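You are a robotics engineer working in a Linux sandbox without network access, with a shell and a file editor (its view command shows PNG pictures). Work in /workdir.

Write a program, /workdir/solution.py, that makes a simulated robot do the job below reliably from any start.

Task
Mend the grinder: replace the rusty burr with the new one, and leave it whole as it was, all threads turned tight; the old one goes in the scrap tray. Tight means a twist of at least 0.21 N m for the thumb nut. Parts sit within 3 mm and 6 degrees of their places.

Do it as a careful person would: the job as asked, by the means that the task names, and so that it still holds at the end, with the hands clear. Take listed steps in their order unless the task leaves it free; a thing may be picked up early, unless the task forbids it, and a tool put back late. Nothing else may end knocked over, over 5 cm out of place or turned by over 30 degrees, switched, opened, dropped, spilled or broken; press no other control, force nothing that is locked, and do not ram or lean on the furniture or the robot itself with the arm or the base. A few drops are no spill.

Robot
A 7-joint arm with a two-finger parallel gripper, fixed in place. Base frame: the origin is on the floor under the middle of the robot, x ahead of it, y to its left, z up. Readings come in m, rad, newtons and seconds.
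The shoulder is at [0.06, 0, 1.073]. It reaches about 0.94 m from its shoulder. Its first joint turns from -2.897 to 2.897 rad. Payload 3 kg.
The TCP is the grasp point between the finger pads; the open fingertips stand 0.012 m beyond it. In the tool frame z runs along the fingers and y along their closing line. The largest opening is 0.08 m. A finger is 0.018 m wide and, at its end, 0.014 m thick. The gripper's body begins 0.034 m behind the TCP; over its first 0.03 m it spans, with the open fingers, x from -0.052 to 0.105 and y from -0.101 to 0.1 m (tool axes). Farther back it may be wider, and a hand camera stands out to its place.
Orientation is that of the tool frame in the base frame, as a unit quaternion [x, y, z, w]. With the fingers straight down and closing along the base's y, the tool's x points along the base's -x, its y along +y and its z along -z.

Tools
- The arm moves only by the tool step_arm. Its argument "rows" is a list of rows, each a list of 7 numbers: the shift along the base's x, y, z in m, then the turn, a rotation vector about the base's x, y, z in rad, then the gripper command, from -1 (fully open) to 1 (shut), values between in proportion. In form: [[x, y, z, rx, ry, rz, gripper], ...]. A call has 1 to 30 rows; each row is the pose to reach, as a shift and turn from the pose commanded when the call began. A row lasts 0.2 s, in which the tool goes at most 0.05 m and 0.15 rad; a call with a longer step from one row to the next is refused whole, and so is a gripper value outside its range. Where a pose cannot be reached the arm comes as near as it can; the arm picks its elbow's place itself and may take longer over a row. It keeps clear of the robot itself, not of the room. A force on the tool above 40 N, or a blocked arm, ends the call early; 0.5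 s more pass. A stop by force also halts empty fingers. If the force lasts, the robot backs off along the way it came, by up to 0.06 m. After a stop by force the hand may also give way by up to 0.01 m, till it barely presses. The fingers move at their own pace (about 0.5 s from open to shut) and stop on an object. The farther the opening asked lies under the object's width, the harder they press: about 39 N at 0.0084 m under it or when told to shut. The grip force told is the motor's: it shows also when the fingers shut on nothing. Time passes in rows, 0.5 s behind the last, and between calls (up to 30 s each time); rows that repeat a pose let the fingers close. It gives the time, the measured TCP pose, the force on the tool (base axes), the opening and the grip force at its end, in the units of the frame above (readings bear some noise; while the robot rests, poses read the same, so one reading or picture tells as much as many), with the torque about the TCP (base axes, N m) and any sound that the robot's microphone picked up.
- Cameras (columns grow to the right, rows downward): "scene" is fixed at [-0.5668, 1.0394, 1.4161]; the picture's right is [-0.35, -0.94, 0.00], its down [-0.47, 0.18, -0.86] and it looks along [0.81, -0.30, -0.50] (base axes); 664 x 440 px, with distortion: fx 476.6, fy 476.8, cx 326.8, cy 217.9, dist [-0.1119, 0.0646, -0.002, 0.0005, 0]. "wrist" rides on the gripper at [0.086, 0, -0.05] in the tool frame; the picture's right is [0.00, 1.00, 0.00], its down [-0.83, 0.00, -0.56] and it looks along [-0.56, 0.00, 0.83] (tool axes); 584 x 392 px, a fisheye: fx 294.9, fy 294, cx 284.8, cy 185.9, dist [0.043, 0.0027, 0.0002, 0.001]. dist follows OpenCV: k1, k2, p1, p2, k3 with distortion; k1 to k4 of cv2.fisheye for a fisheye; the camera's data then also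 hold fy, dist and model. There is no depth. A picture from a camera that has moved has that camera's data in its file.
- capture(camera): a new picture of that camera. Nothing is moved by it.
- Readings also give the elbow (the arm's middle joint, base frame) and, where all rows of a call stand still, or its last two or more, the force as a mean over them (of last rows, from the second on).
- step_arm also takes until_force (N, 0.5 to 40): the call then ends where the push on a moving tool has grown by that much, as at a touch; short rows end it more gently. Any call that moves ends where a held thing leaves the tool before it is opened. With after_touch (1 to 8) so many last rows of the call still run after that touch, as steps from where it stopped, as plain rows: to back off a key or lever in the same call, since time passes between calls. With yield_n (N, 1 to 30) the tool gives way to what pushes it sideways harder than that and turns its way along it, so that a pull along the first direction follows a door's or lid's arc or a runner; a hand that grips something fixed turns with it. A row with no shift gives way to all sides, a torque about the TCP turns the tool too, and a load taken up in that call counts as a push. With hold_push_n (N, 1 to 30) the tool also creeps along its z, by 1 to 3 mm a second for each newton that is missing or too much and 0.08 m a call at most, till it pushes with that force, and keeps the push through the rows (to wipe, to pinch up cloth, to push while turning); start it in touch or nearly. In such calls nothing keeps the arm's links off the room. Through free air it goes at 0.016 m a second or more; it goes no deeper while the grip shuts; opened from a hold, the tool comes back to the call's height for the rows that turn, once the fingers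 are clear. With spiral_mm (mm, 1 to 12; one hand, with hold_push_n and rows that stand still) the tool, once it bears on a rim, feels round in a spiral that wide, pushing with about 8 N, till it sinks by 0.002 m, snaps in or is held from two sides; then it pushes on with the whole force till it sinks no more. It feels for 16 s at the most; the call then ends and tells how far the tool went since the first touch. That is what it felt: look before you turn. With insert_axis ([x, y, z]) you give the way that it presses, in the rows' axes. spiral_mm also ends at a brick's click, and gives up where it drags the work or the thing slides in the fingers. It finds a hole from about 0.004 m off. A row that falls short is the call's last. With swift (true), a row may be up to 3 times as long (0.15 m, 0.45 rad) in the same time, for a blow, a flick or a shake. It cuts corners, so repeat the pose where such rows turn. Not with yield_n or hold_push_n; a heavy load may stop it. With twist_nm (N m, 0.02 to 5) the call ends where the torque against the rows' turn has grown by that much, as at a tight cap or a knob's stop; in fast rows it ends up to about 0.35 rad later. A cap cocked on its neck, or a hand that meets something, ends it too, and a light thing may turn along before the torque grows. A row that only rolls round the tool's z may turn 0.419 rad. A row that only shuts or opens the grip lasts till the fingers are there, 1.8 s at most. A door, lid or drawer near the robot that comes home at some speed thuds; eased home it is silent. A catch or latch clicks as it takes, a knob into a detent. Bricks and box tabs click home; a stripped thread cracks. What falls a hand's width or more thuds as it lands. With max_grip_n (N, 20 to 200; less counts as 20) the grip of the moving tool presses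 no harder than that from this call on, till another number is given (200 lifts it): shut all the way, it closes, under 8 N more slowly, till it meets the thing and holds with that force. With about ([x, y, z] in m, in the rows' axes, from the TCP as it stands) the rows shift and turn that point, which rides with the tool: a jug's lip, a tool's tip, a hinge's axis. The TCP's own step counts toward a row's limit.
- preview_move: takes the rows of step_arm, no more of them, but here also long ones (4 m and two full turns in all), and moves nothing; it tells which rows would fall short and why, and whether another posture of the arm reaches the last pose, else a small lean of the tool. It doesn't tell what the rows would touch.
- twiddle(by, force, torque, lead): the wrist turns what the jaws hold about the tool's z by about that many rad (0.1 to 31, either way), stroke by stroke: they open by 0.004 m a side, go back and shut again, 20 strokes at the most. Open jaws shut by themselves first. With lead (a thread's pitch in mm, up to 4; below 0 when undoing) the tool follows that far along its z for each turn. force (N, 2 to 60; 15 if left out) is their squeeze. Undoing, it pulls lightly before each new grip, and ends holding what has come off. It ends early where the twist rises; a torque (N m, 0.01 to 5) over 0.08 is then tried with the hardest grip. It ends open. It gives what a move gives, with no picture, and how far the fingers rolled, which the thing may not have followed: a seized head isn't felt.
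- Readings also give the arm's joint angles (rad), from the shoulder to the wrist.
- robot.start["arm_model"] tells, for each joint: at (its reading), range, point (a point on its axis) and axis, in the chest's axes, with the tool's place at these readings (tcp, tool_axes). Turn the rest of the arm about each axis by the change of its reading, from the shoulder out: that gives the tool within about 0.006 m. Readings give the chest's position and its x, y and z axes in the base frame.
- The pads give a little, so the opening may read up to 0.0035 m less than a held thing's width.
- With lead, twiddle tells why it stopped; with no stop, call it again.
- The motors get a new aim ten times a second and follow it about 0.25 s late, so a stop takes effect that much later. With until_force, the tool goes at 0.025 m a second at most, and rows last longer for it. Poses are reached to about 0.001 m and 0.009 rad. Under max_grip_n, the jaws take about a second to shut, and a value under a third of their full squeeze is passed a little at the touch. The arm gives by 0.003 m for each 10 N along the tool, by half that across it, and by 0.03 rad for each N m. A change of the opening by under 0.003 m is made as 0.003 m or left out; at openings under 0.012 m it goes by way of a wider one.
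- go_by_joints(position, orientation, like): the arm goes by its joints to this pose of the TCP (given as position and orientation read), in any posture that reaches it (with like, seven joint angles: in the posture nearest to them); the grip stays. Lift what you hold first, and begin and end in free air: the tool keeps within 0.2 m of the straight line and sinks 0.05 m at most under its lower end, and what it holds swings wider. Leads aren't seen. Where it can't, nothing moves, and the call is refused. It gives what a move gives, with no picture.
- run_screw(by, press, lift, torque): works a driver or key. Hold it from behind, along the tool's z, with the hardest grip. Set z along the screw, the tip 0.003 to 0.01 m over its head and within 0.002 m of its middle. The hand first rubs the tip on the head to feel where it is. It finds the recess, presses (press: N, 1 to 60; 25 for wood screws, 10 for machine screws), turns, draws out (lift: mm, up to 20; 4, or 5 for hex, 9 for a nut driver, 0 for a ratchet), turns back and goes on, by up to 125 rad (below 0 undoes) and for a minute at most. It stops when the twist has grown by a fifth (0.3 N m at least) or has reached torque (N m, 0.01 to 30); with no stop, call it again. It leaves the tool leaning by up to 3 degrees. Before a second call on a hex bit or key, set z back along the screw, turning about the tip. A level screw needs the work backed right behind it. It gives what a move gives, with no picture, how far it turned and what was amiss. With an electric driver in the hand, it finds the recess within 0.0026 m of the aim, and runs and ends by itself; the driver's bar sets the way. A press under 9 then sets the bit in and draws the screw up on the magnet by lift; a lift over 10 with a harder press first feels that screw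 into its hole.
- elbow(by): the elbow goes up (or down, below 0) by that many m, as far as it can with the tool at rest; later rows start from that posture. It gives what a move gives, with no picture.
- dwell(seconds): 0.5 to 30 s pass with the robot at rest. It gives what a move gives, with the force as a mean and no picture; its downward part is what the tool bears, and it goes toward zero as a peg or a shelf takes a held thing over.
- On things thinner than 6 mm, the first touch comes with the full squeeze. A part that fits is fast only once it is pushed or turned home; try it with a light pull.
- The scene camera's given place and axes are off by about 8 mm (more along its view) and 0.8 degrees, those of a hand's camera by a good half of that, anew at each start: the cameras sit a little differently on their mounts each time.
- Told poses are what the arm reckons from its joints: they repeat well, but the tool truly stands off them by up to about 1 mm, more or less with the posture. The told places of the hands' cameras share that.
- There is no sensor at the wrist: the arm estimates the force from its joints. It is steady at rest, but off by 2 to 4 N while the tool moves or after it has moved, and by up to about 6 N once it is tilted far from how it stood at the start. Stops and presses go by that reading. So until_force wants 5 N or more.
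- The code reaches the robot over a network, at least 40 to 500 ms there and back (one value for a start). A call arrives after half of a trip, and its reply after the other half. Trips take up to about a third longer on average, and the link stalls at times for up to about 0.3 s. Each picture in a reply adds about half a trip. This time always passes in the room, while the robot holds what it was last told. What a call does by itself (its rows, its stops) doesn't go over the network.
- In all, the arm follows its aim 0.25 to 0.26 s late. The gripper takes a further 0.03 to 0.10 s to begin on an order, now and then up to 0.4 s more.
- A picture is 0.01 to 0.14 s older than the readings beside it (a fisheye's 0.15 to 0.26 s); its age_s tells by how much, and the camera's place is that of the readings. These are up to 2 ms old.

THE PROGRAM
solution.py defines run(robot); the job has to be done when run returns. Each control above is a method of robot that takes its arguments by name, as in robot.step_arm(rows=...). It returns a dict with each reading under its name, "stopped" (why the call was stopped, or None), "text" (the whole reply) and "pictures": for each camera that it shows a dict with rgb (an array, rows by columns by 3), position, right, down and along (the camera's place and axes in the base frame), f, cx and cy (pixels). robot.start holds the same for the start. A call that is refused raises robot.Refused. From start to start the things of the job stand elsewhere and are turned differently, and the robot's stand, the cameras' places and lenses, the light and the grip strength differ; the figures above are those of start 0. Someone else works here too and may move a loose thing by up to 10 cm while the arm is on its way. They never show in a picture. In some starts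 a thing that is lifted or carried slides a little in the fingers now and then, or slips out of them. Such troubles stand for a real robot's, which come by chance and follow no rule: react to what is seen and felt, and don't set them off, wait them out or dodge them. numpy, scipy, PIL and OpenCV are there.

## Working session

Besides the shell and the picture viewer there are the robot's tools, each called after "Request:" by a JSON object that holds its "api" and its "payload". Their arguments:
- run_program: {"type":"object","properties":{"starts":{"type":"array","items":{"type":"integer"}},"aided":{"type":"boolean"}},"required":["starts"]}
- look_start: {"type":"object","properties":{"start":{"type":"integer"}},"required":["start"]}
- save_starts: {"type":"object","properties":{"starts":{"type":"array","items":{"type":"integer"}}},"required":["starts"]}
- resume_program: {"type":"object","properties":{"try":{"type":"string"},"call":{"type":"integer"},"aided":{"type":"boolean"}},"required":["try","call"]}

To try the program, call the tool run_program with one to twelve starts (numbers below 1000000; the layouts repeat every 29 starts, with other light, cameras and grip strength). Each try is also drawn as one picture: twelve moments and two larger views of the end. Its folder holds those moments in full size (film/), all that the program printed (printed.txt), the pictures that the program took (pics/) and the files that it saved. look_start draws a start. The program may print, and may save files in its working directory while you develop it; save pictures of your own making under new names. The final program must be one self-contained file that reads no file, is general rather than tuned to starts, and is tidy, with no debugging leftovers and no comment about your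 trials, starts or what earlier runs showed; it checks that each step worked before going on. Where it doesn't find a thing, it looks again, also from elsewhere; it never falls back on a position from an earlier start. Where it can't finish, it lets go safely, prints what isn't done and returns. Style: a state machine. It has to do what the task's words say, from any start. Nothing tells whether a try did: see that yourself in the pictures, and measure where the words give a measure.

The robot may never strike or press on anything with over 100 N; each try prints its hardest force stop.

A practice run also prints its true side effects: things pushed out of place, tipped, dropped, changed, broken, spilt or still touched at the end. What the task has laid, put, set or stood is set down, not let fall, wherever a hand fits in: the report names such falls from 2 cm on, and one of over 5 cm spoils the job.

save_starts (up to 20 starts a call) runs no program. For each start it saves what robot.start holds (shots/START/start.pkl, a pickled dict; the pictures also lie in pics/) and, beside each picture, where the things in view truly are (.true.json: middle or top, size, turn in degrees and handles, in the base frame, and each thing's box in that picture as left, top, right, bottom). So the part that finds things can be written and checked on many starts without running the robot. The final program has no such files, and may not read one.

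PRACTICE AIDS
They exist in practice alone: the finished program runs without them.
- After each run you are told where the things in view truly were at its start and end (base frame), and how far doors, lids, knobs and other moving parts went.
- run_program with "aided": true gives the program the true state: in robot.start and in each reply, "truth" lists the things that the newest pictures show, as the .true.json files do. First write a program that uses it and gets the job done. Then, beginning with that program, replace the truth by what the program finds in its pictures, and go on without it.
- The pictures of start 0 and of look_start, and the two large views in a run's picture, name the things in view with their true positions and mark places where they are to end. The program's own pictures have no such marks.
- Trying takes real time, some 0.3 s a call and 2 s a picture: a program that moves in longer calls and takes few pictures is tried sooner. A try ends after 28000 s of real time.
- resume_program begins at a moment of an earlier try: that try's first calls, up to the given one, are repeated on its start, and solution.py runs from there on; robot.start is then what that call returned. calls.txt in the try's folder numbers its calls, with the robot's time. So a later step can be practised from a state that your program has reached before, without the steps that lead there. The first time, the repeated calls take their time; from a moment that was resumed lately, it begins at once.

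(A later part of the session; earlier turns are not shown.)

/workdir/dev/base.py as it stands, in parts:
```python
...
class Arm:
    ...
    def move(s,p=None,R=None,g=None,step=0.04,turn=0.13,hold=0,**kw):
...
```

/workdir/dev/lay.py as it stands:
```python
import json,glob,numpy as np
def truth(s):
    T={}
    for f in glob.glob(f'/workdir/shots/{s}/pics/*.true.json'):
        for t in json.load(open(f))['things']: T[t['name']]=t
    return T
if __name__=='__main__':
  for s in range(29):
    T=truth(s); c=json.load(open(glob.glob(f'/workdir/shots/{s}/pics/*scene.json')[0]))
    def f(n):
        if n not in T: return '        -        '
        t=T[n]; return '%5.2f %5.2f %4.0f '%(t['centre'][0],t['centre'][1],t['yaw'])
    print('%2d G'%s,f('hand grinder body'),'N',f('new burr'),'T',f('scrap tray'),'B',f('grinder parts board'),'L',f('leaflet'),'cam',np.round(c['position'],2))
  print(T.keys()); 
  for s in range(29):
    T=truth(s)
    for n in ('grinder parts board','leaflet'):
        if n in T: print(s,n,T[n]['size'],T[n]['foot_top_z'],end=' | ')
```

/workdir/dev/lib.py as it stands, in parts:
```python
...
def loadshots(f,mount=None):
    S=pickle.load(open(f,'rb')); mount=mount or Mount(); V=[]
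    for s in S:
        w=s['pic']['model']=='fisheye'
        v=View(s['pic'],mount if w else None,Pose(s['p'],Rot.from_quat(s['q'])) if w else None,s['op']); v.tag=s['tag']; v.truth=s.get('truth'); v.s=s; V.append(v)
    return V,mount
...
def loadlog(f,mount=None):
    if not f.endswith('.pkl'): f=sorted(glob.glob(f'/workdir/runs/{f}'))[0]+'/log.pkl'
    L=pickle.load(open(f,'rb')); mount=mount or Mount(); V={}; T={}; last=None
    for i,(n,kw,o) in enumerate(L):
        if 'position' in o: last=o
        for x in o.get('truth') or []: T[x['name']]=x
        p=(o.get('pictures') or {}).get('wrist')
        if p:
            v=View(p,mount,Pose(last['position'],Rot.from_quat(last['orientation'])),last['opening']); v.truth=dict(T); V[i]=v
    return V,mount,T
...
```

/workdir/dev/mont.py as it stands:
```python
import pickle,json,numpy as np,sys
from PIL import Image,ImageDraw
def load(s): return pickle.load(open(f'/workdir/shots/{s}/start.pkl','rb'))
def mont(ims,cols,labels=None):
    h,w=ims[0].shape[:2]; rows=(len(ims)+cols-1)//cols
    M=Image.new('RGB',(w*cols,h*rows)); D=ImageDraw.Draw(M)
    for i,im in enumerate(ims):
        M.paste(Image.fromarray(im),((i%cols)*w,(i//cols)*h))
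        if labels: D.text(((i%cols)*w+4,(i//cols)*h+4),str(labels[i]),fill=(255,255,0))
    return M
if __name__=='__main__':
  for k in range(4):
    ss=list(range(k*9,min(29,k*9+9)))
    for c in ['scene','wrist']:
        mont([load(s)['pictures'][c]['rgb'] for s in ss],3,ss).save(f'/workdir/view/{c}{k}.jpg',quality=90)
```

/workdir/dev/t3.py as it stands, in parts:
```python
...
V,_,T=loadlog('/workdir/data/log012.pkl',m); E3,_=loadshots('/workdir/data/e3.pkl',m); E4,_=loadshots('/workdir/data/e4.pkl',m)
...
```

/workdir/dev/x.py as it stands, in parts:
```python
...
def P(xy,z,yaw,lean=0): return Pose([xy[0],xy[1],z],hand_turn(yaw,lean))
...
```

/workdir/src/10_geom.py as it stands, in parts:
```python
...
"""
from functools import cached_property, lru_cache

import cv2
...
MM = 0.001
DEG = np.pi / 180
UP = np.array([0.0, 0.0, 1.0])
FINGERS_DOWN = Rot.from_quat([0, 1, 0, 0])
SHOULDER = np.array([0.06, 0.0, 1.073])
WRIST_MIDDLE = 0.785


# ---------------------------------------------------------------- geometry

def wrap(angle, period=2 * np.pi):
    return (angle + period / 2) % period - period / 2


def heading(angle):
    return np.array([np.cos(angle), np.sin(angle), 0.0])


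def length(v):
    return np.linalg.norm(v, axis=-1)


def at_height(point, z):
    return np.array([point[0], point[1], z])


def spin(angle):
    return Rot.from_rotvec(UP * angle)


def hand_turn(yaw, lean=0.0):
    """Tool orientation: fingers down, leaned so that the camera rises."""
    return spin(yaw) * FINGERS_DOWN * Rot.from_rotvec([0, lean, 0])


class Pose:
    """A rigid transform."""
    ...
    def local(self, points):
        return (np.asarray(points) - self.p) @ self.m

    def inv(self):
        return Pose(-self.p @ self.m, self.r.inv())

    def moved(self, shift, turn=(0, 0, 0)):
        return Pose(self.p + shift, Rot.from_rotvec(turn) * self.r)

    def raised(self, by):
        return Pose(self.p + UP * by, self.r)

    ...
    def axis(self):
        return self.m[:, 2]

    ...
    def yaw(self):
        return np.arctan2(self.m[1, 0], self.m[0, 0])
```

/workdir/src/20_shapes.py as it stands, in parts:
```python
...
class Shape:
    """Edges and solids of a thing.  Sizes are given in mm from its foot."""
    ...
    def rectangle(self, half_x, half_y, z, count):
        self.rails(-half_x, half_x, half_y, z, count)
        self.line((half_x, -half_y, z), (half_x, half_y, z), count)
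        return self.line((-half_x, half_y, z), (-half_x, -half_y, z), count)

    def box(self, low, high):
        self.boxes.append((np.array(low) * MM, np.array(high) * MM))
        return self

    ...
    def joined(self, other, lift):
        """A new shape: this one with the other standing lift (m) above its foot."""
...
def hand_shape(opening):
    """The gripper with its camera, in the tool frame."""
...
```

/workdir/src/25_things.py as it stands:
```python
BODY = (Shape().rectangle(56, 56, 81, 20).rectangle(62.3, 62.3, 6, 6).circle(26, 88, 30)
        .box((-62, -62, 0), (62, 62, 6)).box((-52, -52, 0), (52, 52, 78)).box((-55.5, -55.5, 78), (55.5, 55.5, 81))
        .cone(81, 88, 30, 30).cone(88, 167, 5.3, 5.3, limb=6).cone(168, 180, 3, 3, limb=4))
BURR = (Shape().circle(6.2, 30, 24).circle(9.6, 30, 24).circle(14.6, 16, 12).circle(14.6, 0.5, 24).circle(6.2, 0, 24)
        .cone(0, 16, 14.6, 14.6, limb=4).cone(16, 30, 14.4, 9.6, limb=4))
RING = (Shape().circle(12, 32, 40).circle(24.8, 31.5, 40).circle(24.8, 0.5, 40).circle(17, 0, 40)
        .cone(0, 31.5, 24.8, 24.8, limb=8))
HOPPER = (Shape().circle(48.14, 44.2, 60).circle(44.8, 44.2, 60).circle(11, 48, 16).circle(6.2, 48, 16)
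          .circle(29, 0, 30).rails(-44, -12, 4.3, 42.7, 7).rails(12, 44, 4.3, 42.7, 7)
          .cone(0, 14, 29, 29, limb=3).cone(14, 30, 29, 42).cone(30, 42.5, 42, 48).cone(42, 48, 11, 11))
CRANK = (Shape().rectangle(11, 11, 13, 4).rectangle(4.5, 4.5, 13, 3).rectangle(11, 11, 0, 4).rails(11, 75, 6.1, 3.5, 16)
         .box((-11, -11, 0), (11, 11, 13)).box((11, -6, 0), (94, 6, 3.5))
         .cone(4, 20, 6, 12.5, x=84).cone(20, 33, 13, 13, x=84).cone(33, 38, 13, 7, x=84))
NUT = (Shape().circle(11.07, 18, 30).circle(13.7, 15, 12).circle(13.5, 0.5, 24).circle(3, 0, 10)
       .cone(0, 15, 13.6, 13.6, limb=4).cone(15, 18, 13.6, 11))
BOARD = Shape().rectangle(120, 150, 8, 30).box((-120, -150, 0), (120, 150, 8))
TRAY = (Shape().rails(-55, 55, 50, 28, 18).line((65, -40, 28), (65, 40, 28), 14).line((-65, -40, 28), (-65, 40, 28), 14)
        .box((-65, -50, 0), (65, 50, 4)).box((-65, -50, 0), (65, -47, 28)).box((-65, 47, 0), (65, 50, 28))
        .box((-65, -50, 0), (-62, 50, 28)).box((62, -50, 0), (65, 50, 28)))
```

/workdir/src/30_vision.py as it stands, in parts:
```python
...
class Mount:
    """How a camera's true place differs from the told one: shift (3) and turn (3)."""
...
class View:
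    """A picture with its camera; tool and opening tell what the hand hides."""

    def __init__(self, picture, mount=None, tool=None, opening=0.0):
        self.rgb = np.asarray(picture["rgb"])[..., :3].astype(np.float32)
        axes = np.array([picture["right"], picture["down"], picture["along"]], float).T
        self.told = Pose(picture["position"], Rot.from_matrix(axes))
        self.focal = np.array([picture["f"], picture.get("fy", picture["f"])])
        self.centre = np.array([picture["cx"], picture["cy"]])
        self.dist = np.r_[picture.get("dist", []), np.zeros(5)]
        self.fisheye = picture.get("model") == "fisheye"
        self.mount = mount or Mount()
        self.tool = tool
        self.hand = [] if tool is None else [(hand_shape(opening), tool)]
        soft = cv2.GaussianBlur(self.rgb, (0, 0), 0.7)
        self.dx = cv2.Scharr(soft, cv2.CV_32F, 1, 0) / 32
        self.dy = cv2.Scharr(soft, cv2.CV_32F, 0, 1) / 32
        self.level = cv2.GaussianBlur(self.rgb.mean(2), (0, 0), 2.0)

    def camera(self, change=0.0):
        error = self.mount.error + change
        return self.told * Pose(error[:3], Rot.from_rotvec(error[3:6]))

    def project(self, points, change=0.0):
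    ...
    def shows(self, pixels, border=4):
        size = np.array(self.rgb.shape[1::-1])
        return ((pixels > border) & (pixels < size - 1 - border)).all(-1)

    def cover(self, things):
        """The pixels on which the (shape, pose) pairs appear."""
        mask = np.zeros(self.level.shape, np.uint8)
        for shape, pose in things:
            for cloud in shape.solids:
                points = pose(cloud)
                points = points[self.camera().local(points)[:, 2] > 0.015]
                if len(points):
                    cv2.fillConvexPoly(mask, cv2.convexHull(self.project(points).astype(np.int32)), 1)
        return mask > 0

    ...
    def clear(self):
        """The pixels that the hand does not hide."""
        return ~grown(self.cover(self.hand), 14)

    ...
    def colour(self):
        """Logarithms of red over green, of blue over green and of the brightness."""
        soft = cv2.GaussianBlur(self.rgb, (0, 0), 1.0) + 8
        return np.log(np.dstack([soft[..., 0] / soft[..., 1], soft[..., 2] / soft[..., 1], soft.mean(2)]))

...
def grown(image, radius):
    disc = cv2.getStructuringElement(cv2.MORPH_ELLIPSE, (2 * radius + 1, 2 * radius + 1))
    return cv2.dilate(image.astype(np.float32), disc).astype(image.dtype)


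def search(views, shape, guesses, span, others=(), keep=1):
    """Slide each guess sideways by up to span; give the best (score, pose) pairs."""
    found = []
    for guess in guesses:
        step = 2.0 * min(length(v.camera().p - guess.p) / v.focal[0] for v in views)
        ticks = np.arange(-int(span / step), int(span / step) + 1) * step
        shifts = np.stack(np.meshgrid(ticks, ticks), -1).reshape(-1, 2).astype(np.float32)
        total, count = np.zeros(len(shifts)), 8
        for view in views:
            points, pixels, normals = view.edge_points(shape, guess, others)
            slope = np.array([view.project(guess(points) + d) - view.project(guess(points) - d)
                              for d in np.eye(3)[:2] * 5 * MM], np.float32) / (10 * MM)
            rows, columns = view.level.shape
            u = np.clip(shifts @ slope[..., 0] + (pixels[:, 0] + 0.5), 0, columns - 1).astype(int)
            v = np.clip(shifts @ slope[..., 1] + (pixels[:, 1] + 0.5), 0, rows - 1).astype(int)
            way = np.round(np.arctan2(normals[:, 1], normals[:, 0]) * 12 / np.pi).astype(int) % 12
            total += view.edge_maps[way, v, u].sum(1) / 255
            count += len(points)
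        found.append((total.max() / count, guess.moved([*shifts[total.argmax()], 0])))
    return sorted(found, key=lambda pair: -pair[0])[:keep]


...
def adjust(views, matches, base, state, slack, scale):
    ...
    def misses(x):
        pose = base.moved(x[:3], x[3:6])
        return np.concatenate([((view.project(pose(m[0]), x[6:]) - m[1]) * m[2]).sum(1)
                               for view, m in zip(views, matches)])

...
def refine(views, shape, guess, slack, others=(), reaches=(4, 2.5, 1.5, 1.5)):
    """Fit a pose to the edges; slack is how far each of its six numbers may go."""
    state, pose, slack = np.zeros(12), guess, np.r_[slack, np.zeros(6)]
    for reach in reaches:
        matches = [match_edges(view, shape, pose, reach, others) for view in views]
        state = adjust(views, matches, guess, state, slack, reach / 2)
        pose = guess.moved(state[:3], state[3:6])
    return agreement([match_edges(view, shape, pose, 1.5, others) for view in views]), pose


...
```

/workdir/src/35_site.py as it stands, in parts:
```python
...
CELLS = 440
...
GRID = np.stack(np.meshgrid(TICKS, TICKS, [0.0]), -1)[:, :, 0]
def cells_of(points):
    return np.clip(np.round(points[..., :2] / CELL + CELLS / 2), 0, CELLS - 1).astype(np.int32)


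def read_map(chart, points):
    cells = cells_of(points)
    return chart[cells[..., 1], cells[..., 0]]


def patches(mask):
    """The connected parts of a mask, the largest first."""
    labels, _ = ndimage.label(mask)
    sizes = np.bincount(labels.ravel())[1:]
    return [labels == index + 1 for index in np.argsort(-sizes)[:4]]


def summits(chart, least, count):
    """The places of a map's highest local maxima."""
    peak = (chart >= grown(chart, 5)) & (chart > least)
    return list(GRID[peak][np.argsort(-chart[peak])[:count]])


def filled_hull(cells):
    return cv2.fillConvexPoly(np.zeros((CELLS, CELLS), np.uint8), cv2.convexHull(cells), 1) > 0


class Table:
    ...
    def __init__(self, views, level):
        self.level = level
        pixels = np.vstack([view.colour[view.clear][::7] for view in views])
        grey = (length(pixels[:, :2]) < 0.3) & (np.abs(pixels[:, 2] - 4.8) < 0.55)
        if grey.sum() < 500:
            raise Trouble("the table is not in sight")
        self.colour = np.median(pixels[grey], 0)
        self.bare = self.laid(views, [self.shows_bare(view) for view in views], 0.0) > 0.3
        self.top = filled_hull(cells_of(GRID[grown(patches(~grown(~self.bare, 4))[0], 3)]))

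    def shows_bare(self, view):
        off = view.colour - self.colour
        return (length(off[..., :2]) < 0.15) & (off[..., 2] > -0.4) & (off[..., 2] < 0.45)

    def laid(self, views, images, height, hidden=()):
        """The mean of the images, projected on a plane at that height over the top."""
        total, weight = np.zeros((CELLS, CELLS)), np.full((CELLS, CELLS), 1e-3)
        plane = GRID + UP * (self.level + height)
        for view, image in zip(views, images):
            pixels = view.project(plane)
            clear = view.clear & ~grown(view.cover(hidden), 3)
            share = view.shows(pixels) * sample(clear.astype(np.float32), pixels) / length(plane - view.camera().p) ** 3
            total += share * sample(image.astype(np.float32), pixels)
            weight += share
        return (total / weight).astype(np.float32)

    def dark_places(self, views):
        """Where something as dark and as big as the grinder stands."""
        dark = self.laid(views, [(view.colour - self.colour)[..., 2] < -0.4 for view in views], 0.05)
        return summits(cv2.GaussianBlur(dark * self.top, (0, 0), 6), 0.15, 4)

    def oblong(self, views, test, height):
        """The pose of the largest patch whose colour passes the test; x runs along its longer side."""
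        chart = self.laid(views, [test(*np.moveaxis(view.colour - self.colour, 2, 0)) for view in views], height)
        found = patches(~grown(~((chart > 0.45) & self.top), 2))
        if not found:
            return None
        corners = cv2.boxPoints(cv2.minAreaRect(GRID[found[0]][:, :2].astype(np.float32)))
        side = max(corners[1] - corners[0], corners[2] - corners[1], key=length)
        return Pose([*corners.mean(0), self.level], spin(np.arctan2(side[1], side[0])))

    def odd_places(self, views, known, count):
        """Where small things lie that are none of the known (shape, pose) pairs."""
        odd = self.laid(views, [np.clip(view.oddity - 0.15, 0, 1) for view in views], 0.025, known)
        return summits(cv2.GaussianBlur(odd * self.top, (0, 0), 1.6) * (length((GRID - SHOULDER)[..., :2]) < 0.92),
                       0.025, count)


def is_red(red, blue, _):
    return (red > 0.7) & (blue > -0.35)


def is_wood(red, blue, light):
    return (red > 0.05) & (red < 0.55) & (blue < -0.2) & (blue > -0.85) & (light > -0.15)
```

View /workdir/view/m.jpg

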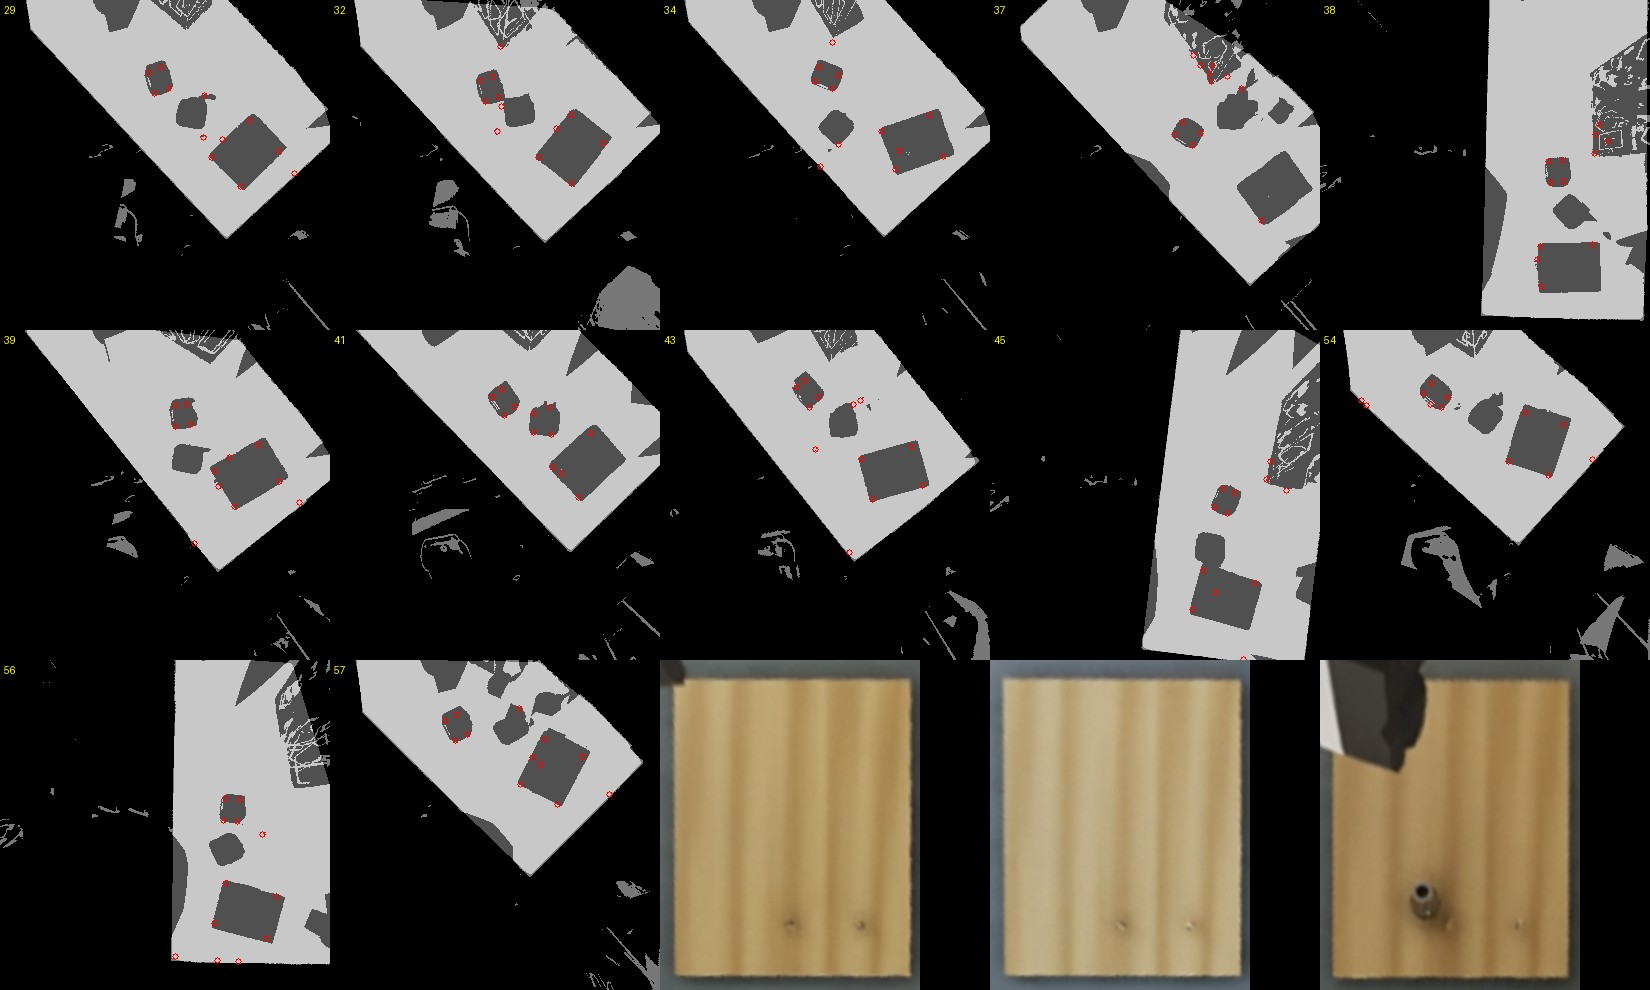

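```bash
cd /workdir && python3 - <<'E'
s=open('src/35_site.py').read()
a=s.index("    def odd_places"); b=s.index("def is_red")
s=s[:a]+'''    def odd_places(self, views, known, count):
        """Where small things lie that are none of the known (shape, pose) pairs."""
        images = [np.clip(view.oddity - 0.2, 0, 1.2) ** 2 * ~(self.shows(view, is_bare) | self.shows(view, is_wood)
                                                               | self.shows(view, is_red)) for view in views]
        within = ~grown(~self.top, 2) & (length((GRID - SHOULDER)[..., :2]) < 0.88)
        return summits(cv2.GaussianBlur(self.laid(views, images, 0.028, known) * within, (0, 0), 1.4), 0.004, count)


def is_bare(red, blue, light):
    return (np.hypot(red, blue) < 0.15) & (light > -0.4) & (light < 0.45)


def is_dark(red, _, light):
    return (light < -0.4) & (red < 0.6)


'''+s[b:]
a=s.index("    def shows_bare"); b=s.index("    def laid")
s=s[:a]+'''    def shows(self, view, test):
        """Apply a test to each pixel's colour, taken relative to the table's."""
        return test(*np.moveaxis(view.colour - self.colour, 2, 0))

'''+s[b:]
s=s.replace("self.shows_bare(view)","self.shows(view, is_bare)").replace("[(view.colour - self.colour)[..., 2] < -0.4 for view in views]","[self.shows(view, is_dark) for view in views]").replace("[test(*np.moveaxis(view.colour - self.colour, 2, 0)) for view in views]","[self.shows(view, test) for view in views]")
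open('src/35_site.py','w').write(s)
E
cd dev && python3 t4.py | cut -c1-200; cat > /tmp/a.py <<'E'
import sys; sys.path.insert(0,'/workdir/dev')
from t3 import *
tc=np.median(V[112].colour[100:200,200:400].reshape(-1,3),0); print(tc)
def c(v,s,p):
    x=v.colour[~grown(~v.cover([(s,p)]),2)&v.clear]-tc; print(np.percentile(x,[10,50,90],axis=0).T.ravel())
c(V[112],BURR,Pose([.161,.481,.72])); c(E4[16],BURR,Pose([.11,.58,.72])); c(V[99],BURR,P.raised(.084)); c(V[121],BURR,Pose([.521,.561,.728])); c(V[27],NUT,Pose([.4,.4,.72])); c(V[93],RING,Pose([.28,.42,.72])); c(V[49],CRANK,Pose([.56,.421,.728],spin(-59*DEG))); c(V[71],HOPPER,Pose([.66,.52,.728],spin(-58*DEG))); c(V[99],TRAY,Pose([.224,.783,.72],spin(-54*DEG))); c(V[0],BOARD,Pose([.583,.481,.72],spin(-60*DEG)))
E
python3 /tmp/a.py
```

```text
29 G [0.77] [1.74 1.16 3.85] -0.1 0.85 [2.8  3.28] 0.96 0.51* 0.35 0.35 0.23 0.22 0.00 0.22 0.23 0.15 0.00 0.30 0.33 1.7s
32 G [0.67 0.29] [ 4.8  -0.63  7.41] -0.5 0.79 [6.14 2.72] 0.97 0.52* 0.22 0.33 0.24 0.36 0.17 0.29 0.26 0.26 0.28 0.32 0.17 2.0s
34 G [0.75] [ 0.4   3.15 -4.86] 0.1 0.90 [ 0.37 -1.  ] 0.83 0.59* 0.37 0.17 0.29 0.29 0.25 0.23 0.29 0.11 0.18 0.18 1.7s
37 G [0.66] [  0.89 -14.87   5.89] -0.1 0.74 [ -2.69 -11.59] 0.97 0.39 0.36 0.20 0.66* 0.22 0.27 0.35 0.30 0.16 0.42 0.30 0.42 1.9s
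38 G [0.78 0.14] [-6.51 -3.1  -0.58] -0.4 0.72 [-4.89 -6.05] 0.96 0.48 0.41 0.32 0.10 0.55* 0.00 0.51 0.29 0.24 0.19 0.16 0.43 1.9s
39 G [0.7  0.37 0.32] [ 0.68 -4.81  2.09] 0.1 0.78 [ -1.33 -10.17] 0.92 0.44* 0.32 0.43 0.21 0.34 0.29 0.13 0.24 0.46 0.31 0.36 0.24 2.3s
41 G [0.37] [-36.13 460.3    0.78] -129.8 0.79 [ 3.37 -7.08] 0.94 0.30 0.38 0.34 0.00 0.65* 0.29 0.29 0.24 0.20 0.23 0.27 0.33 1.5s
43 G [0.78 0.35] [ -2.3  -11.41  -1.57] 0.5 0.75 [ -1.07 -14.41] 0.97 0.80* 0.45 0.32 0.42 0.36 0.25 0.87 0.29 0.28 0.34 0.36 0.15 2.0s
45 G [0.81 0.38] [-0.83  2.56  5.19] 0.6 0.74 [-0.35 -1.12] 0.97 0.30 0.68* 0.29 0.53 0.22 0.18 0.43 0.37 0.31 0.22 0.25 0.24 1.8s
54 G [0.54 0.17] [ 0.39  4.55 -5.42] -0.7 0.82 [ 2.68 -0.35] 0.97 0.32 0.25 0.42 0.50* 0.24 0.44 0.19 0.22 0.32 0.21 0.25 0.22 1.8s
56 G [0.73 0.29] [-8.85 -1.93 11.61] -1.1 0.71 [ 3.71 -4.61] 0.97 0.11 0.65* 0.32 0.27 0.24 0.22 0.26 0.30 0.29 0.20 0.23 0.29 2.0s
57 G [0.63 0.4 ] [-1.04  3.26  4.62] -0.6 0.72 [-1.53 -1.2 ] 0.97 0.61* 0.41 0.31 0.42 0.42 0.45 0.23 0.30 0.27 0.31 0.30 0.31 1.9s
[-0.06 -0.01  4.61]
[ 0.17  0.64  0.69 -0.39 -0.35 -0.02 -2.35 -0.59 -0.4 ]
[ 0.53  0.61  0.66 -0.38 -0.32 -0.22 -1.08 -0.61 -0.24]
[ 0.13  0.56  0.68 -0.39 -0.27 -0.07 -0.79 -0.51  0.14]
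[ 0.1   0.19  0.31 -0.46 -0.18 -0.05 -2.21 -0.09  0.29]
[ 0.22  0.32  0.39 -1.24 -1.16 -0.73 -0.87  0.2   0.39]
[ 0.06  0.11  0.13 -0.09 -0.07 -0.03 -2.16 -0.38 -0.24]
[ 0.07  0.26  0.49 -0.39 -0.16 -0.03 -0.97 -0.58 -0.05]
[ 0.35  0.55  0.77 -1.59 -1.28 -0.9  -0.99 -0.57  0.01]
[ 1.04  1.18  1.35 -0.22 -0.19 -0.09 -0.86 -0.46 -0.3 ]
[ 0.18  0.21  0.25 -0.4  -0.35 -0.27  0.27  0.38  0.47]
```

```bash
cd /workdir && python3 - <<'E'
s=open('src/10_geom.py').read()
s=s.replace('''SHOULDER = np.array([0.06, 0.0, 1.073])
WRIST_MIDDLE = 0.785
''','''
SHOULDER = np.array([0.06, 0.0, 1.073])
LONGEST_STRETCH = 0.719     # from the shoulder to the wrist
WRIST_MIDDLE = 0.785        # the hand's yaw, less the arm's bearing, in the middle of the last joint's range
WRIST_SPAN = 2.55
LEAN_LIMITS = (-25 * DEG, 50 * DEG)     # beyond these the hand meets the table
TABLE_HEIGHT = 0.72         # nominal; it is measured by touch
FINGERTIP = 0.0125          # beyond the TCP, with the jaws shut
TIGHT = 0.21                # N m
''')
s=s.replace('''def length(v):''','''def azimuth(v):
    return np.arctan2(v[1], v[0])


def length(v):''')
s=s.replace('''    def moved(self, shift, turn=(0, 0, 0)):
        return Pose(self.p + shift, Rot.from_rotvec(turn) * self.r)
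''','''    def moved(self, shift):
        return Pose(self.p + shift, self.r)

    def changed(self, change):
        """Shifted (3) and turned (3) in its own axes."""
        return self * Pose(change[:3], Rot.from_rotvec(change[3:6]))
''').replace("return np.arctan2(self.m[1, 0], self.m[0, 0])","return azimuth(self.m[:, 0])")
open('src/10_geom.py','w').write(s)
s=open('src/30_vision.py').read()
s=s.replace("base.moved(x[:3], x[3:6])","base.changed(x)").replace("guess.moved(state[:3], state[3:6])","guess.changed(state)")
s=s.replace('''        error = self.mount.error + change
        return self.told * Pose(error[:3], Rot.from_rotvec(error[3:6]))''','''        return self.told.changed(self.mount.error + change)''')
s=s.replace('''tool and opening tell what the hand hides."""

    def __init__(self, picture, mount=None, tool=None, opening=0.0):''','''hand lists the (shape, pose) pairs that ride in front of it."""

    def __init__(self, picture, mount, hand):''')
s=s.replace('''        self.dist = np.r_[picture.get("dist", []), np.zeros(5)]
        self.fisheye = picture.get("model") == "fisheye"
        self.mount = mount or Mount()
        self.tool = tool
        self.hand = [] if tool is None else [(hand_shape(opening), tool)]
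''','''        self.dist = np.r_[picture.get("dist", []), np.zeros(5)]
        self.fisheye = picture.get("model") == "fisheye"
        self.mount, self.hand = mount, hand
''')
s=s.replace('''    def cover(self, things):''','''    def sees(self, point):
        pixel = self.project(point)
        return self.shows(pixel, 25) and self.clear[int(pixel[1]), int(pixel[0])]

    def cover(self, things):''')
s=s.replace('''def search(views''','''def nearest_views(views, point, count):
    return sorted((view for view in views if view.sees(point)), key=lambda view: length(view.told.p - point))[:count]


def search(views''')
open('src/30_vision.py','w').write(s)
s=open('src/25_things.py').read()
s=s.replace("BOARD = Shape().rectangle(120, 150, 8, 30).box((-120, -150, 0), (120, 150, 8))","""BOARD = (Shape().rectangle(150, 120, 8, 30).box((-150, -120, 0), (150, 120, 8))   # its pegs may be at either end
         .box((96, -4, 8), (104, 4, 20)).box((96, 66, 8), (104, 74, 20))
         .box((-104, -4, 8), (-96, 4, 20)).box((-104, -74, 8), (-96, -66, 20)))""".replace("(96, 66, 8), (104, 74, 20)","(96, -74, 8), (104, -66, 20)").replace("(-104, -74, 8), (-96, -66, 20)","(-104, 66, 8), (-96, 74, 20)"))
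s=s.rstrip()+'''

SHAFT_TOP = 0.180           # heights over the grinder's foot
NUT_TOP = 0.187
THREAD_LENGTH = 0.0062
TRAY_FLOOR = 0.004


'''
open('src/25_things.py','w').write(s)
s=open('src/35_site.py').read()
s=s.replace("(red > 0.7) & (blue > -0.35)","(red > 0.88) & (blue > -0.45)").replace("(blue > -0.85)","(blue > -0.75)")
s=s.rstrip()+'''


def is_brass(red, blue, _):
    return (red > 0.1) & (blue < -0.7)


def is_rust(red, blue, _):
    return (red > 0.4) & (red < 0.95) & (blue < -0.15) & (blue > -0.65)


def is_steel(red, blue, _):
    return (red < 0.45) & (blue > -0.7)

'''
s=s.replace('''        self.top = filled_hull(cells_of(GRID[grown(patches(~grown(~self.bare, 4))[0], 3)]))
''','''        self.top = filled_hull(cells_of(GRID[grown(largest_patch(shrunk(self.bare, 4)), 3)]))
        covered = self.laid(views, [~self.shows(view, is_bare) for view in views], 0.0) > 0.7
        self.clutter = grown(shrunk(grown(covered & shrunk(self.top, 3), 2), 7), 5)
''')
a=s.index("def patches"); b=s.index("def summits")
s=s[:a]+'''def largest_patch(mask):
    labels, count = ndimage.label(mask)
    return labels == np.bincount(labels.ravel())[1:].argmax() + 1 if count else mask


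'''+s[b:]
s=s.replace("found = patches(~grown(~((chart > 0.45) & self.top), 2))\n        if not found:","patch = largest_patch(shrunk((chart > 0.45) & self.top, 2))\n        if patch.sum() < 40:").replace("GRID[found[0]]","GRID[patch]").replace("~grown(~self.top, 2)","shrunk(self.top, 2)")
open('src/35_site.py','w').write(s)
s=open('src/30_vision.py').read()
s=s.replace('''def nearest_views(''','''def shrunk(mask, radius):
    return ~grown(~mask, radius)


def nearest_views(''')
open('src/30_vision.py','w').write(s)
s=open('dev/lib.py').read()
s=s.replace("View(s['pic'],mount if w else None,Pose(s['p'],Rot.from_quat(s['q'])) if w else None,s['op'])","View(s['pic'],mount if w else Mount(),[(hand_shape(s['op']),Pose(s['p'],Rot.from_quat(s['q'])))] if w else [])").replace("View(p,mount,Pose(last['position'],Rot.from_quat(last['orientation'])),last['opening'])","View(p,mount,[(hand_shape(last['opening']),Pose(last['position'],Rot.from_quat(last['orientation'])))])")
open('dev/lib.py','w').write(s)
E
cat > src/40_arm.py <<'E'

# --------------------------------------------------------------------- arm

class Trouble(Exception):
    """A step did not go as it should."""


def bearing(point):
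    return azimuth(point - SHOULDER)


def hand_angles(tool):
    """Split a tool orientation into a swing (x, y) and a yaw within the wrist's range."""
    q = (tool.r * FINGERS_DOWN.inv()).as_quat()
    middle = bearing(tool.p) + WRIST_MIDDLE
    yaw = middle + wrap(2 * np.arctan2(q[2], q[3]) - middle)
    return np.r_[(tool.r * hand_turn(yaw).inv()).as_rotvec()[:2], yaw]


def wrist_twist(tool):
    return abs(hand_angles(tool)[2] - bearing(tool.p) - WRIST_MIDDLE)


def stretch(tool):
    """The distance from the shoulder to the wrist that a tool pose needs."""
    flange = tool.p - 0.207 * tool.axis - SHOULDER
    along = flange @ tool.axis
    return np.hypot(along, length(flange - along * tool.axis) - 0.088)


def strain(tool):
    """How awkward a tool pose is for the arm; infinite where it is out of reach."""
    reach, twist = stretch(tool), wrist_twist(tool)
    if not 0.26 < reach < LONGEST_STRETCH + 0.002 or twist > WRIST_SPAN:
        return np.inf
    inward = abs(wrap(azimuth(tool.axis) - bearing(tool.p) + 0.4)) * length(tool.axis[:2])
    return inward + 0.15 * twist + 25 * max(reach - 0.67, 0.34 - reach, 0)


def way_between(start, end, stride):
    a, b = hand_angles(start), hand_angles(end)
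    count = int(max(length(end.p - start.p) / stride, length(b - a) / 0.13)) + 1
    poses = []
    for share in np.arange(1, count + 1) / count:
        x, y, yaw = a + share * (b - a)
        poses.append(Pose(start.p + share * (end.p - start.p), Rot.from_rotvec([x, y, 0]) * hand_turn(yaw)))
    return poses


class Arm:
    """The robot's controls, its latest readings and what it holds."""

    def __init__(self, robot):
        self.robot, self.mount, self.grip = robot, Mount(), -1.0
        self.held, self.in_hand = None, None
        self._note(robot.start)

    def _note(self, reply):
        self.pose = Pose(reply["position"], Rot.from_quat(reply["orientation"]))
        self.opening, self.twist = reply["opening"], reply["wrist_torque"][2]
        return reply

    def call(self, control, **arguments):
        try:
            return self._note(getattr(self.robot, control)(**arguments))
        except self.robot.Refused as refusal:
            raise Trouble(f"{control} was refused: {refusal}") from refusal

    def riders(self, tool):
        """The hand and what it holds, as (shape, pose) pairs at that tool pose."""
        return [(hand_shape(self.opening), tool)] + ([(self.held.shape, tool * self.in_hand)] if self.held else [])

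    def look(self):
        return View(self.robot.capture(camera="wrist")["pictures"]["wrist"], self.mount, self.riders(self.pose))

    def jaws_empty(self):
        return self.opening < (1 - self.grip) * 0.04 + 0.004

    def rows(self, steps, **options):
        """Run rows of six numbers with the present grip; gives why they were stopped."""
        stopped = self.call("step_arm", rows=[[*map(float, step), self.grip] for step in steps], **options)["stopped"]
        if self.held and self.jaws_empty():
            raise Trouble(f"the {self.held.name} has slipped out of the fingers")
        return stopped

    def jaws(self, width):
        grip = float(np.clip(1 - width / 0.04, -1, 1))
        if grip != self.grip:
            self.grip = grip
            self.rows(np.zeros((2, 6)))

    def release(self, width):
        self.held = None
        self.jaws(width)

    def go(self, *goals, stride=0.04, rest=1):
        """Move through free air along straight lines."""
        poses = [self.pose]
        for goal in goals:
            poses += way_between(poses[-1], goal, stride)
        for first in range(1, len(poses), 28):
            start, leg = self.pose, poses[first:first + 28]
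            stopped = self.rows([[*(pose.p - start.p), *(pose.r * start.r.inv()).as_rotvec()]
                                 for pose in leg + leg[-1:] * rest])
            miss = self.pose.inv() * leg[-1]
            if stopped or length(miss.p) > 0.012 or miss.r.magnitude() > 0.1:
                raise Trouble(f"the arm did not arrive ({stopped or 'out of reach'})")

    def aim(self, goal):
        """Make a short, exact move."""
        self.go(goal, stride=0.012)
        for _ in range(2):
            shift, turn = goal.p - self.pose.p, (goal.r * self.pose.r.inv()).as_rotvec()
            if length(shift[:2]) > 0.5 * MM or length(turn) > 0.7 * DEG:
                self.rows([0.8 * np.r_[shift, turn]] * 2)

    def lift(self, z, stride=0.012):
        """Go straight up; a snag ends it."""
        rise = z - self.pose.p[2]
        count = min(int(rise / stride) + 1, 28)
        if rise > 0 and self.rows([[0, 0, rise * min(k / count, 1), 0, 0, 0] for k in range(1, count + 2)]):
            raise Trouble("the hand was held back on its way up")

    def lower(self, z, stride=0.004):
        """Go straight down until z or until the hand bears on something; gives how far it is from z."""
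        while True:
            before = self.pose.p[2]
            count = min(int(abs(before - z) / stride) + 1, 30)
            stopped = self.rows([[0, 0, (z - before) * k / count, 0, 0, 0] for k in range(1, count + 1)], until_force=7)
            if not stopped or before - self.pose.p[2] < 1.5 * MM or self.pose.p[2] < z + MM:
                return self.pose.p[2] - z

    def feel_for_hole(self):
        self.rows(np.zeros((2, 6)), hold_push_n=7, spiral_mm=4, insert_axis=[0, 0, -1])

    def roll(self, angle):
        """Turn about the vertical; gives the twist that the hand then feels."""
        self.rows([[0, 0, 0, 0, 0, angle]])
        return self.twist

    def twiddle(self, turns, **options):
        """Screw (or, below 0, unscrew) what stands between the jaws; gives why it stopped."""
        self.held = None
        reply = self.call("twiddle", by=2 * np.pi * turns, lead=float(np.sign(turns)), force=25, **options)
        self.grip = float(np.clip(1 - self.opening / 0.04, -1, 1))
        return reply["stopped"] or ""

E
cat > src/50_bench.py <<'E'

# ------------------------------------------------------------- the workplace

@dataclass(eq=False)
class Part:
    """A part of the grinder, how it is handled and where it is."""

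    name: str
    shape: Shape
    colour: Callable
    seat: float                 # its foot's height over the grinder's
    hold: float                 # the grip's height over its foot
    width: float                # between the jaws
    gape: float                 # the opening with which the jaws pass it
    handle: tuple               # where it is gripped when it has fallen over
    lean: float = 0.0           # the lean that keeps the hand clear of the shaft
    keyed: bool = False         # whether its direction matters
    bored: bool = False         # whether it shows a dark bore when it stands
    pose: Pose = None           # where it was last seen off the grinder
    lost: bool = False


class Bench:
    """Where the things are, and the planning that follows from it."""

    def __init__(self):
        burr = dict(seat=0.084, hold=0.022, width=0.029, gape=0.05, handle=(0, 0, 0.012), lean=48 * DEG, bored=True)
        self.rusty = Part("rusty burr", BURR, is_rust, **burr)
        self.burr = Part("new burr", BURR, is_steel, lost=True, **burr)
        self.ring = Part("ring burr", RING, is_steel, 0.084, 0.022, 0.049, 0.07, (0, 0, 0.016), 48 * DEG, bored=True)
        self.hopper = Part("hopper", HOPPER, is_brass, 0.108, 0.048, 0.022, 0.036, (0, 0, 0.006), keyed=True)
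        self.crank = Part("crank", CRANK, is_dark, 0.156, 0.014, 0.022, 0.044, (0.084, 0, 0.026), keyed=True)
        self.nut = Part("thumb nut", NUT, is_brass, 0.169, 0.014, 0.027, 0.046, (0, 0, 0.009))
        self.order = [self.burr, self.ring, self.hopper, self.crank, self.nut]
        self.stack = [self.rusty] + self.order[1:]
        self.loose = [self.burr]
        self.level = TABLE_HEIGHT
        self.table = self.body = self.tray = self.board = None

    def seat(self, part):
        return self.body.raised(part.seat)

    def grinder(self):
        """The outline of the body with the parts that show on it."""
        shape = BODY
        for part in self.stack[2:] or self.stack[-1:]:
            shape = shape.joined(part.shape, part.seat)
        return shape

    def things(self, skip=None):
        """All that is known to stand on the table, as (shape, pose) pairs."""
        things = [(BODY, self.body), (TRAY, self.tray), (BOARD, self.board)]
        things += [(part.shape, self.seat(part)) for part in self.stack if self.body and part is not skip]
        things += [(part.shape, part.pose) for part in self.loose if not part.lost and part is not skip]
        return [(shape, pose) for shape, pose in things if pose]

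    def relief(self, skip=None):
        """A map of heights.  Clutter that is none of the known things counts as tall."""
        chart = heights(self.things(skip), self.level)
        known = grown(heights(self.things(), self.level) > self.level + MM, 12)
        chart[self.table.clutter & ~known] = self.level + 0.2
        return chart

    def reliefs(self, skip=None):
        """The map of heights with ever wider margins round the things."""
        chart = self.relief(skip)
        return [chart] + [grown(chart, cells) for cells in (1, 2, 4)]

    def in_tray(self, part):
        return part in self.loose and bool((np.abs(self.tray.local(part.pose(part.shape.middle))) < [0.055, 0.04, 0.03]).all())

    def seat_grasp(self, part):
        """The tool pose that holds a part in its seat."""
        yaws = self.body.yaw + np.array([0, np.pi]) if part.keyed else bearing(self.body.p) + np.arange(24) * 15 * DEG
        tools = [Pose(self.seat(part).p + UP * part.hold, hand_turn(yaw, part.lean)) for yaw in yaws]
        return min(tools, key=strain if part.lean else wrist_twist)

    def grasp(self, part, reliefs=None):
        """The best tool pose to pick a loose part up, as (cost, pose)."""
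        reliefs = reliefs or self.reliefs(part)
        return cheapest((cost + trouble_at(tool, part.gape, reliefs), tool) for cost, tool in grasps(part, part.pose))

    def free_spots(self, part):
        """Level places that are in nobody's way."""
        chart = self.relief(part)
        flat = (grown(chart, 4) + grown(-chart, 4) < MM) & (chart < self.level + 0.01) & shrunk(self.table.top, 9)
        flat &= shrunk(grown(self.table.bare, 2), 3) | (chart > self.level + 0.006)
        later = [(self.grasp(other)[1], other.gape) for other in self.loose if not other.lost and other is not self.rusty]
        if self.rusty in self.stack:
            later.append((self.tray_placing(self.rusty, usual_hold(self.rusty))[1], self.rusty.gape))
        taken = heights([(TRAY, self.tray)], self.level) > self.level + MM
        for tool, gape in later:
            if tool:
                skin = tool(hand_shape(gape).skin)
                taken |= filled_hull(cells_of(skin[skin[:, 2] < max(self.level + 0.07, tool.p[2])]))
        return flat & ~grown(taken, 4)

    def tray_placing(self, part, in_hand):
        reliefs = self.reliefs(part)
        spots = [self.tray([x, y, TRAY_FLOOR]) for x in (0, -0.015, 0.015) for y in (0, -0.008, 0.008)]
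        return cheapest((cost + 20 * length(spot - spots[0]) + trouble_at(tool, part.gape, reliefs), tool)
                        for spot in spots for cost, tool in placings(part, in_hand, spot))

    def parking(self, part, in_hand, near):
        """The best tool pose to set the held part down where it can be picked up again."""
        reliefs, free = self.reliefs(part), self.free_spots(part)
        spots = GRID[::4, ::4][shrunk(free, 3)[::4, ::4]]
        spots[:, 2] = read_map(reliefs[0], spots)
        detours = 8 * length((spots - near)[:, :2]) + 1.0 * ~read_map(shrunk(self.table.top, 20), spots)
        best = (np.inf, None)
        for detour, spot in sorted(zip(detours, spots), key=lambda pair: pair[0])[:400]:
            if detour + 0.3 > best[0]:
                break
            for cost, tool in placings(part, in_hand, spot):
                cost += detour + strain(tool)
                if cost < best[0] and read_map(free, (tool * in_hand)(part.shape.skin)).all():
                    cost += crowding(tool, part.gape, reliefs)
                    if cost < best[0] and not holds_as_usual(part, in_hand):
                        standing = Pose(spot, spin((tool * in_hand).yaw))
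                        cost += min(trouble_at(again, part.gape, reliefs) for extra, again in grasps(part, standing) if not extra)
                    best = cheapest([best, (cost, tool)])
        return best

    def vantage(self, point, yaw, distance):
        """A free tool pose from which the camera looks at the point, as nearly as may be with that yaw."""
        chart = grown(self.relief(), 5) + 0.02
        options = []
        for turn in np.arange(-3, 3.1, 0.3):
            for back in np.arange(0, 0.25, 0.04):
                tool = Pose(point, hand_turn(yaw + turn)) * Pose(-LENS - (distance + back) * SIGHT)
                if stretch(tool) < 0.7 and strain(tool) < np.inf:
                    options.append((abs(turn) + 5 * back, tool))
        for _, tool in sorted(options, key=lambda pair: pair[0]):
            if crowding(tool, 0.08, [chart]) == 0:
                return tool
        raise Trouble("a place cannot be looked at")


def cheapest(options):
    """The (cost, thing) pair of the least cost; the thing is None if none is feasible."""
    return min([(np.inf, None), *options], key=lambda pair: pair[0])


def heights(things, level):
    chart = np.full((CELLS, CELLS), level, np.float32)
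    clouds = [pose(cloud) for shape, pose in things for cloud in shape.solids]
    for cloud in sorted(clouds, key=lambda points: points[:, 2].max()):
        cv2.fillConvexPoly(chart, cv2.convexHull(cells_of(cloud)), max(cloud[:, 2].max(), level))
    return chart


def crowding(tool, opening, reliefs):
    """A cost for each margin that the hand intrudes on; infinite where it would touch."""
    skin = hand_shape(opening).skin
    cloud = tool(skin)
    under = cloud[:, 2] - np.where(skin[:, 2] < -0.03, 6 * MM, -0.5 * MM)
    columns, rows = cells_of(cloud).T
    hits = [(under < chart[rows, columns]).any() for chart in reliefs]
    return sum(cost for cost, hit in zip((np.inf, 3.0, 1.0, 0.7), hits) if hit)


def trouble_at(tool, opening, reliefs):
    cost = strain(tool)
    return cost + crowding(tool, opening, reliefs) if cost < np.inf else cost


def usual_hold(part, yaw=0.0):
    """The part's pose in the tool frame when it is held ready for its seat."""
    return Pose(UP * part.hold, hand_turn(yaw, part.lean)).inv()


def upright_lean(in_hand):
    """The lean of the hand at which the held part stands upright."""
    return np.arctan2(in_hand.axis[0], -in_hand.axis[2])


def holds_as_usual(part, in_hand):
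    return abs(upright_lean(in_hand) - part.lean) < 5 * DEG and length(in_hand(UP * part.hold)) < 5 * MM


def grasps(part, pose):
    """(cost, tool pose) pairs for a part at that pose.  Those at no cost hold it ready for its seat."""
    low, high = LEAN_LIMITS
    if 6 * DEG < pose.tilt < 170 * DEG:
        yaws = azimuth(pose.axis) + np.array([0, np.pi])
    else:
        yaws = pose.yaw + (np.array([0, np.pi]) if part.keyed else np.arange(24) * 15 * DEG)
    fallen = pose.tilt > 40 * DEG
    point = pose(part.handle) + UP * 2 * MM if fallen else pose(UP * part.hold)
    for yaw in yaws:
        tilt = np.arctan2(pose.axis @ heading(yaw), pose.axis[2])
        if low <= part.lean + tilt <= high + 3 * DEG and not fallen:
            yield 0.0, Pose(point, hand_turn(yaw, part.lean + tilt))
        for lean in (0.0, low, high / 2, high) if fallen or not part.keyed else ():
            upright = wrap(lean - tilt)
            left_over = abs(upright - np.clip(upright, low, high))
            yield 3.5 + 3 * left_over + 0.5 * abs(lean), Pose(point, hand_turn(yaw, lean))


def placings(part, in_hand, spot):
    """(cost, tool pose) pairs that rest the held part on the spot, as upright as the hand allows."""
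    upright = np.clip(upright_lean(in_hand), *LEAN_LIMITS)
    for cost, lean in [(0.0, upright)] + ([(1.0, 0.7 * upright)] if abs(upright) > 20 * DEG else []):
        held = Pose(r=hand_turn(0, lean)) * in_hand
        foot = at_height(held(UP * part.hold), held(part.shape.skin)[:, 2].min())
        for yaw in bearing(spot) + np.arange(16) * np.pi / 8:
            yield cost, Pose(spot - spin(yaw).apply(foot), hand_turn(yaw, lean))

E
python3 - <<'E'
s=open('/workdir/src/10_geom.py').read()
s=s.replace("from functools import cached_property, lru_cache\n","from dataclasses import dataclass\nfrom enum import Enum, auto\nfrom functools import cached_property, lru_cache\nfrom typing import Callable\n")
s=s.replace("TIGHT = 0.21","LENS = np.array([0.086, 0.0, -0.05])    # the hand camera in the tool frame\nSIGHT = np.array([-0.56, 0.0, 0.83])\nTIGHT = 0.21")
open('/workdir/src/10_geom.py','w').write(s)
E
```

```text
(no output)
```

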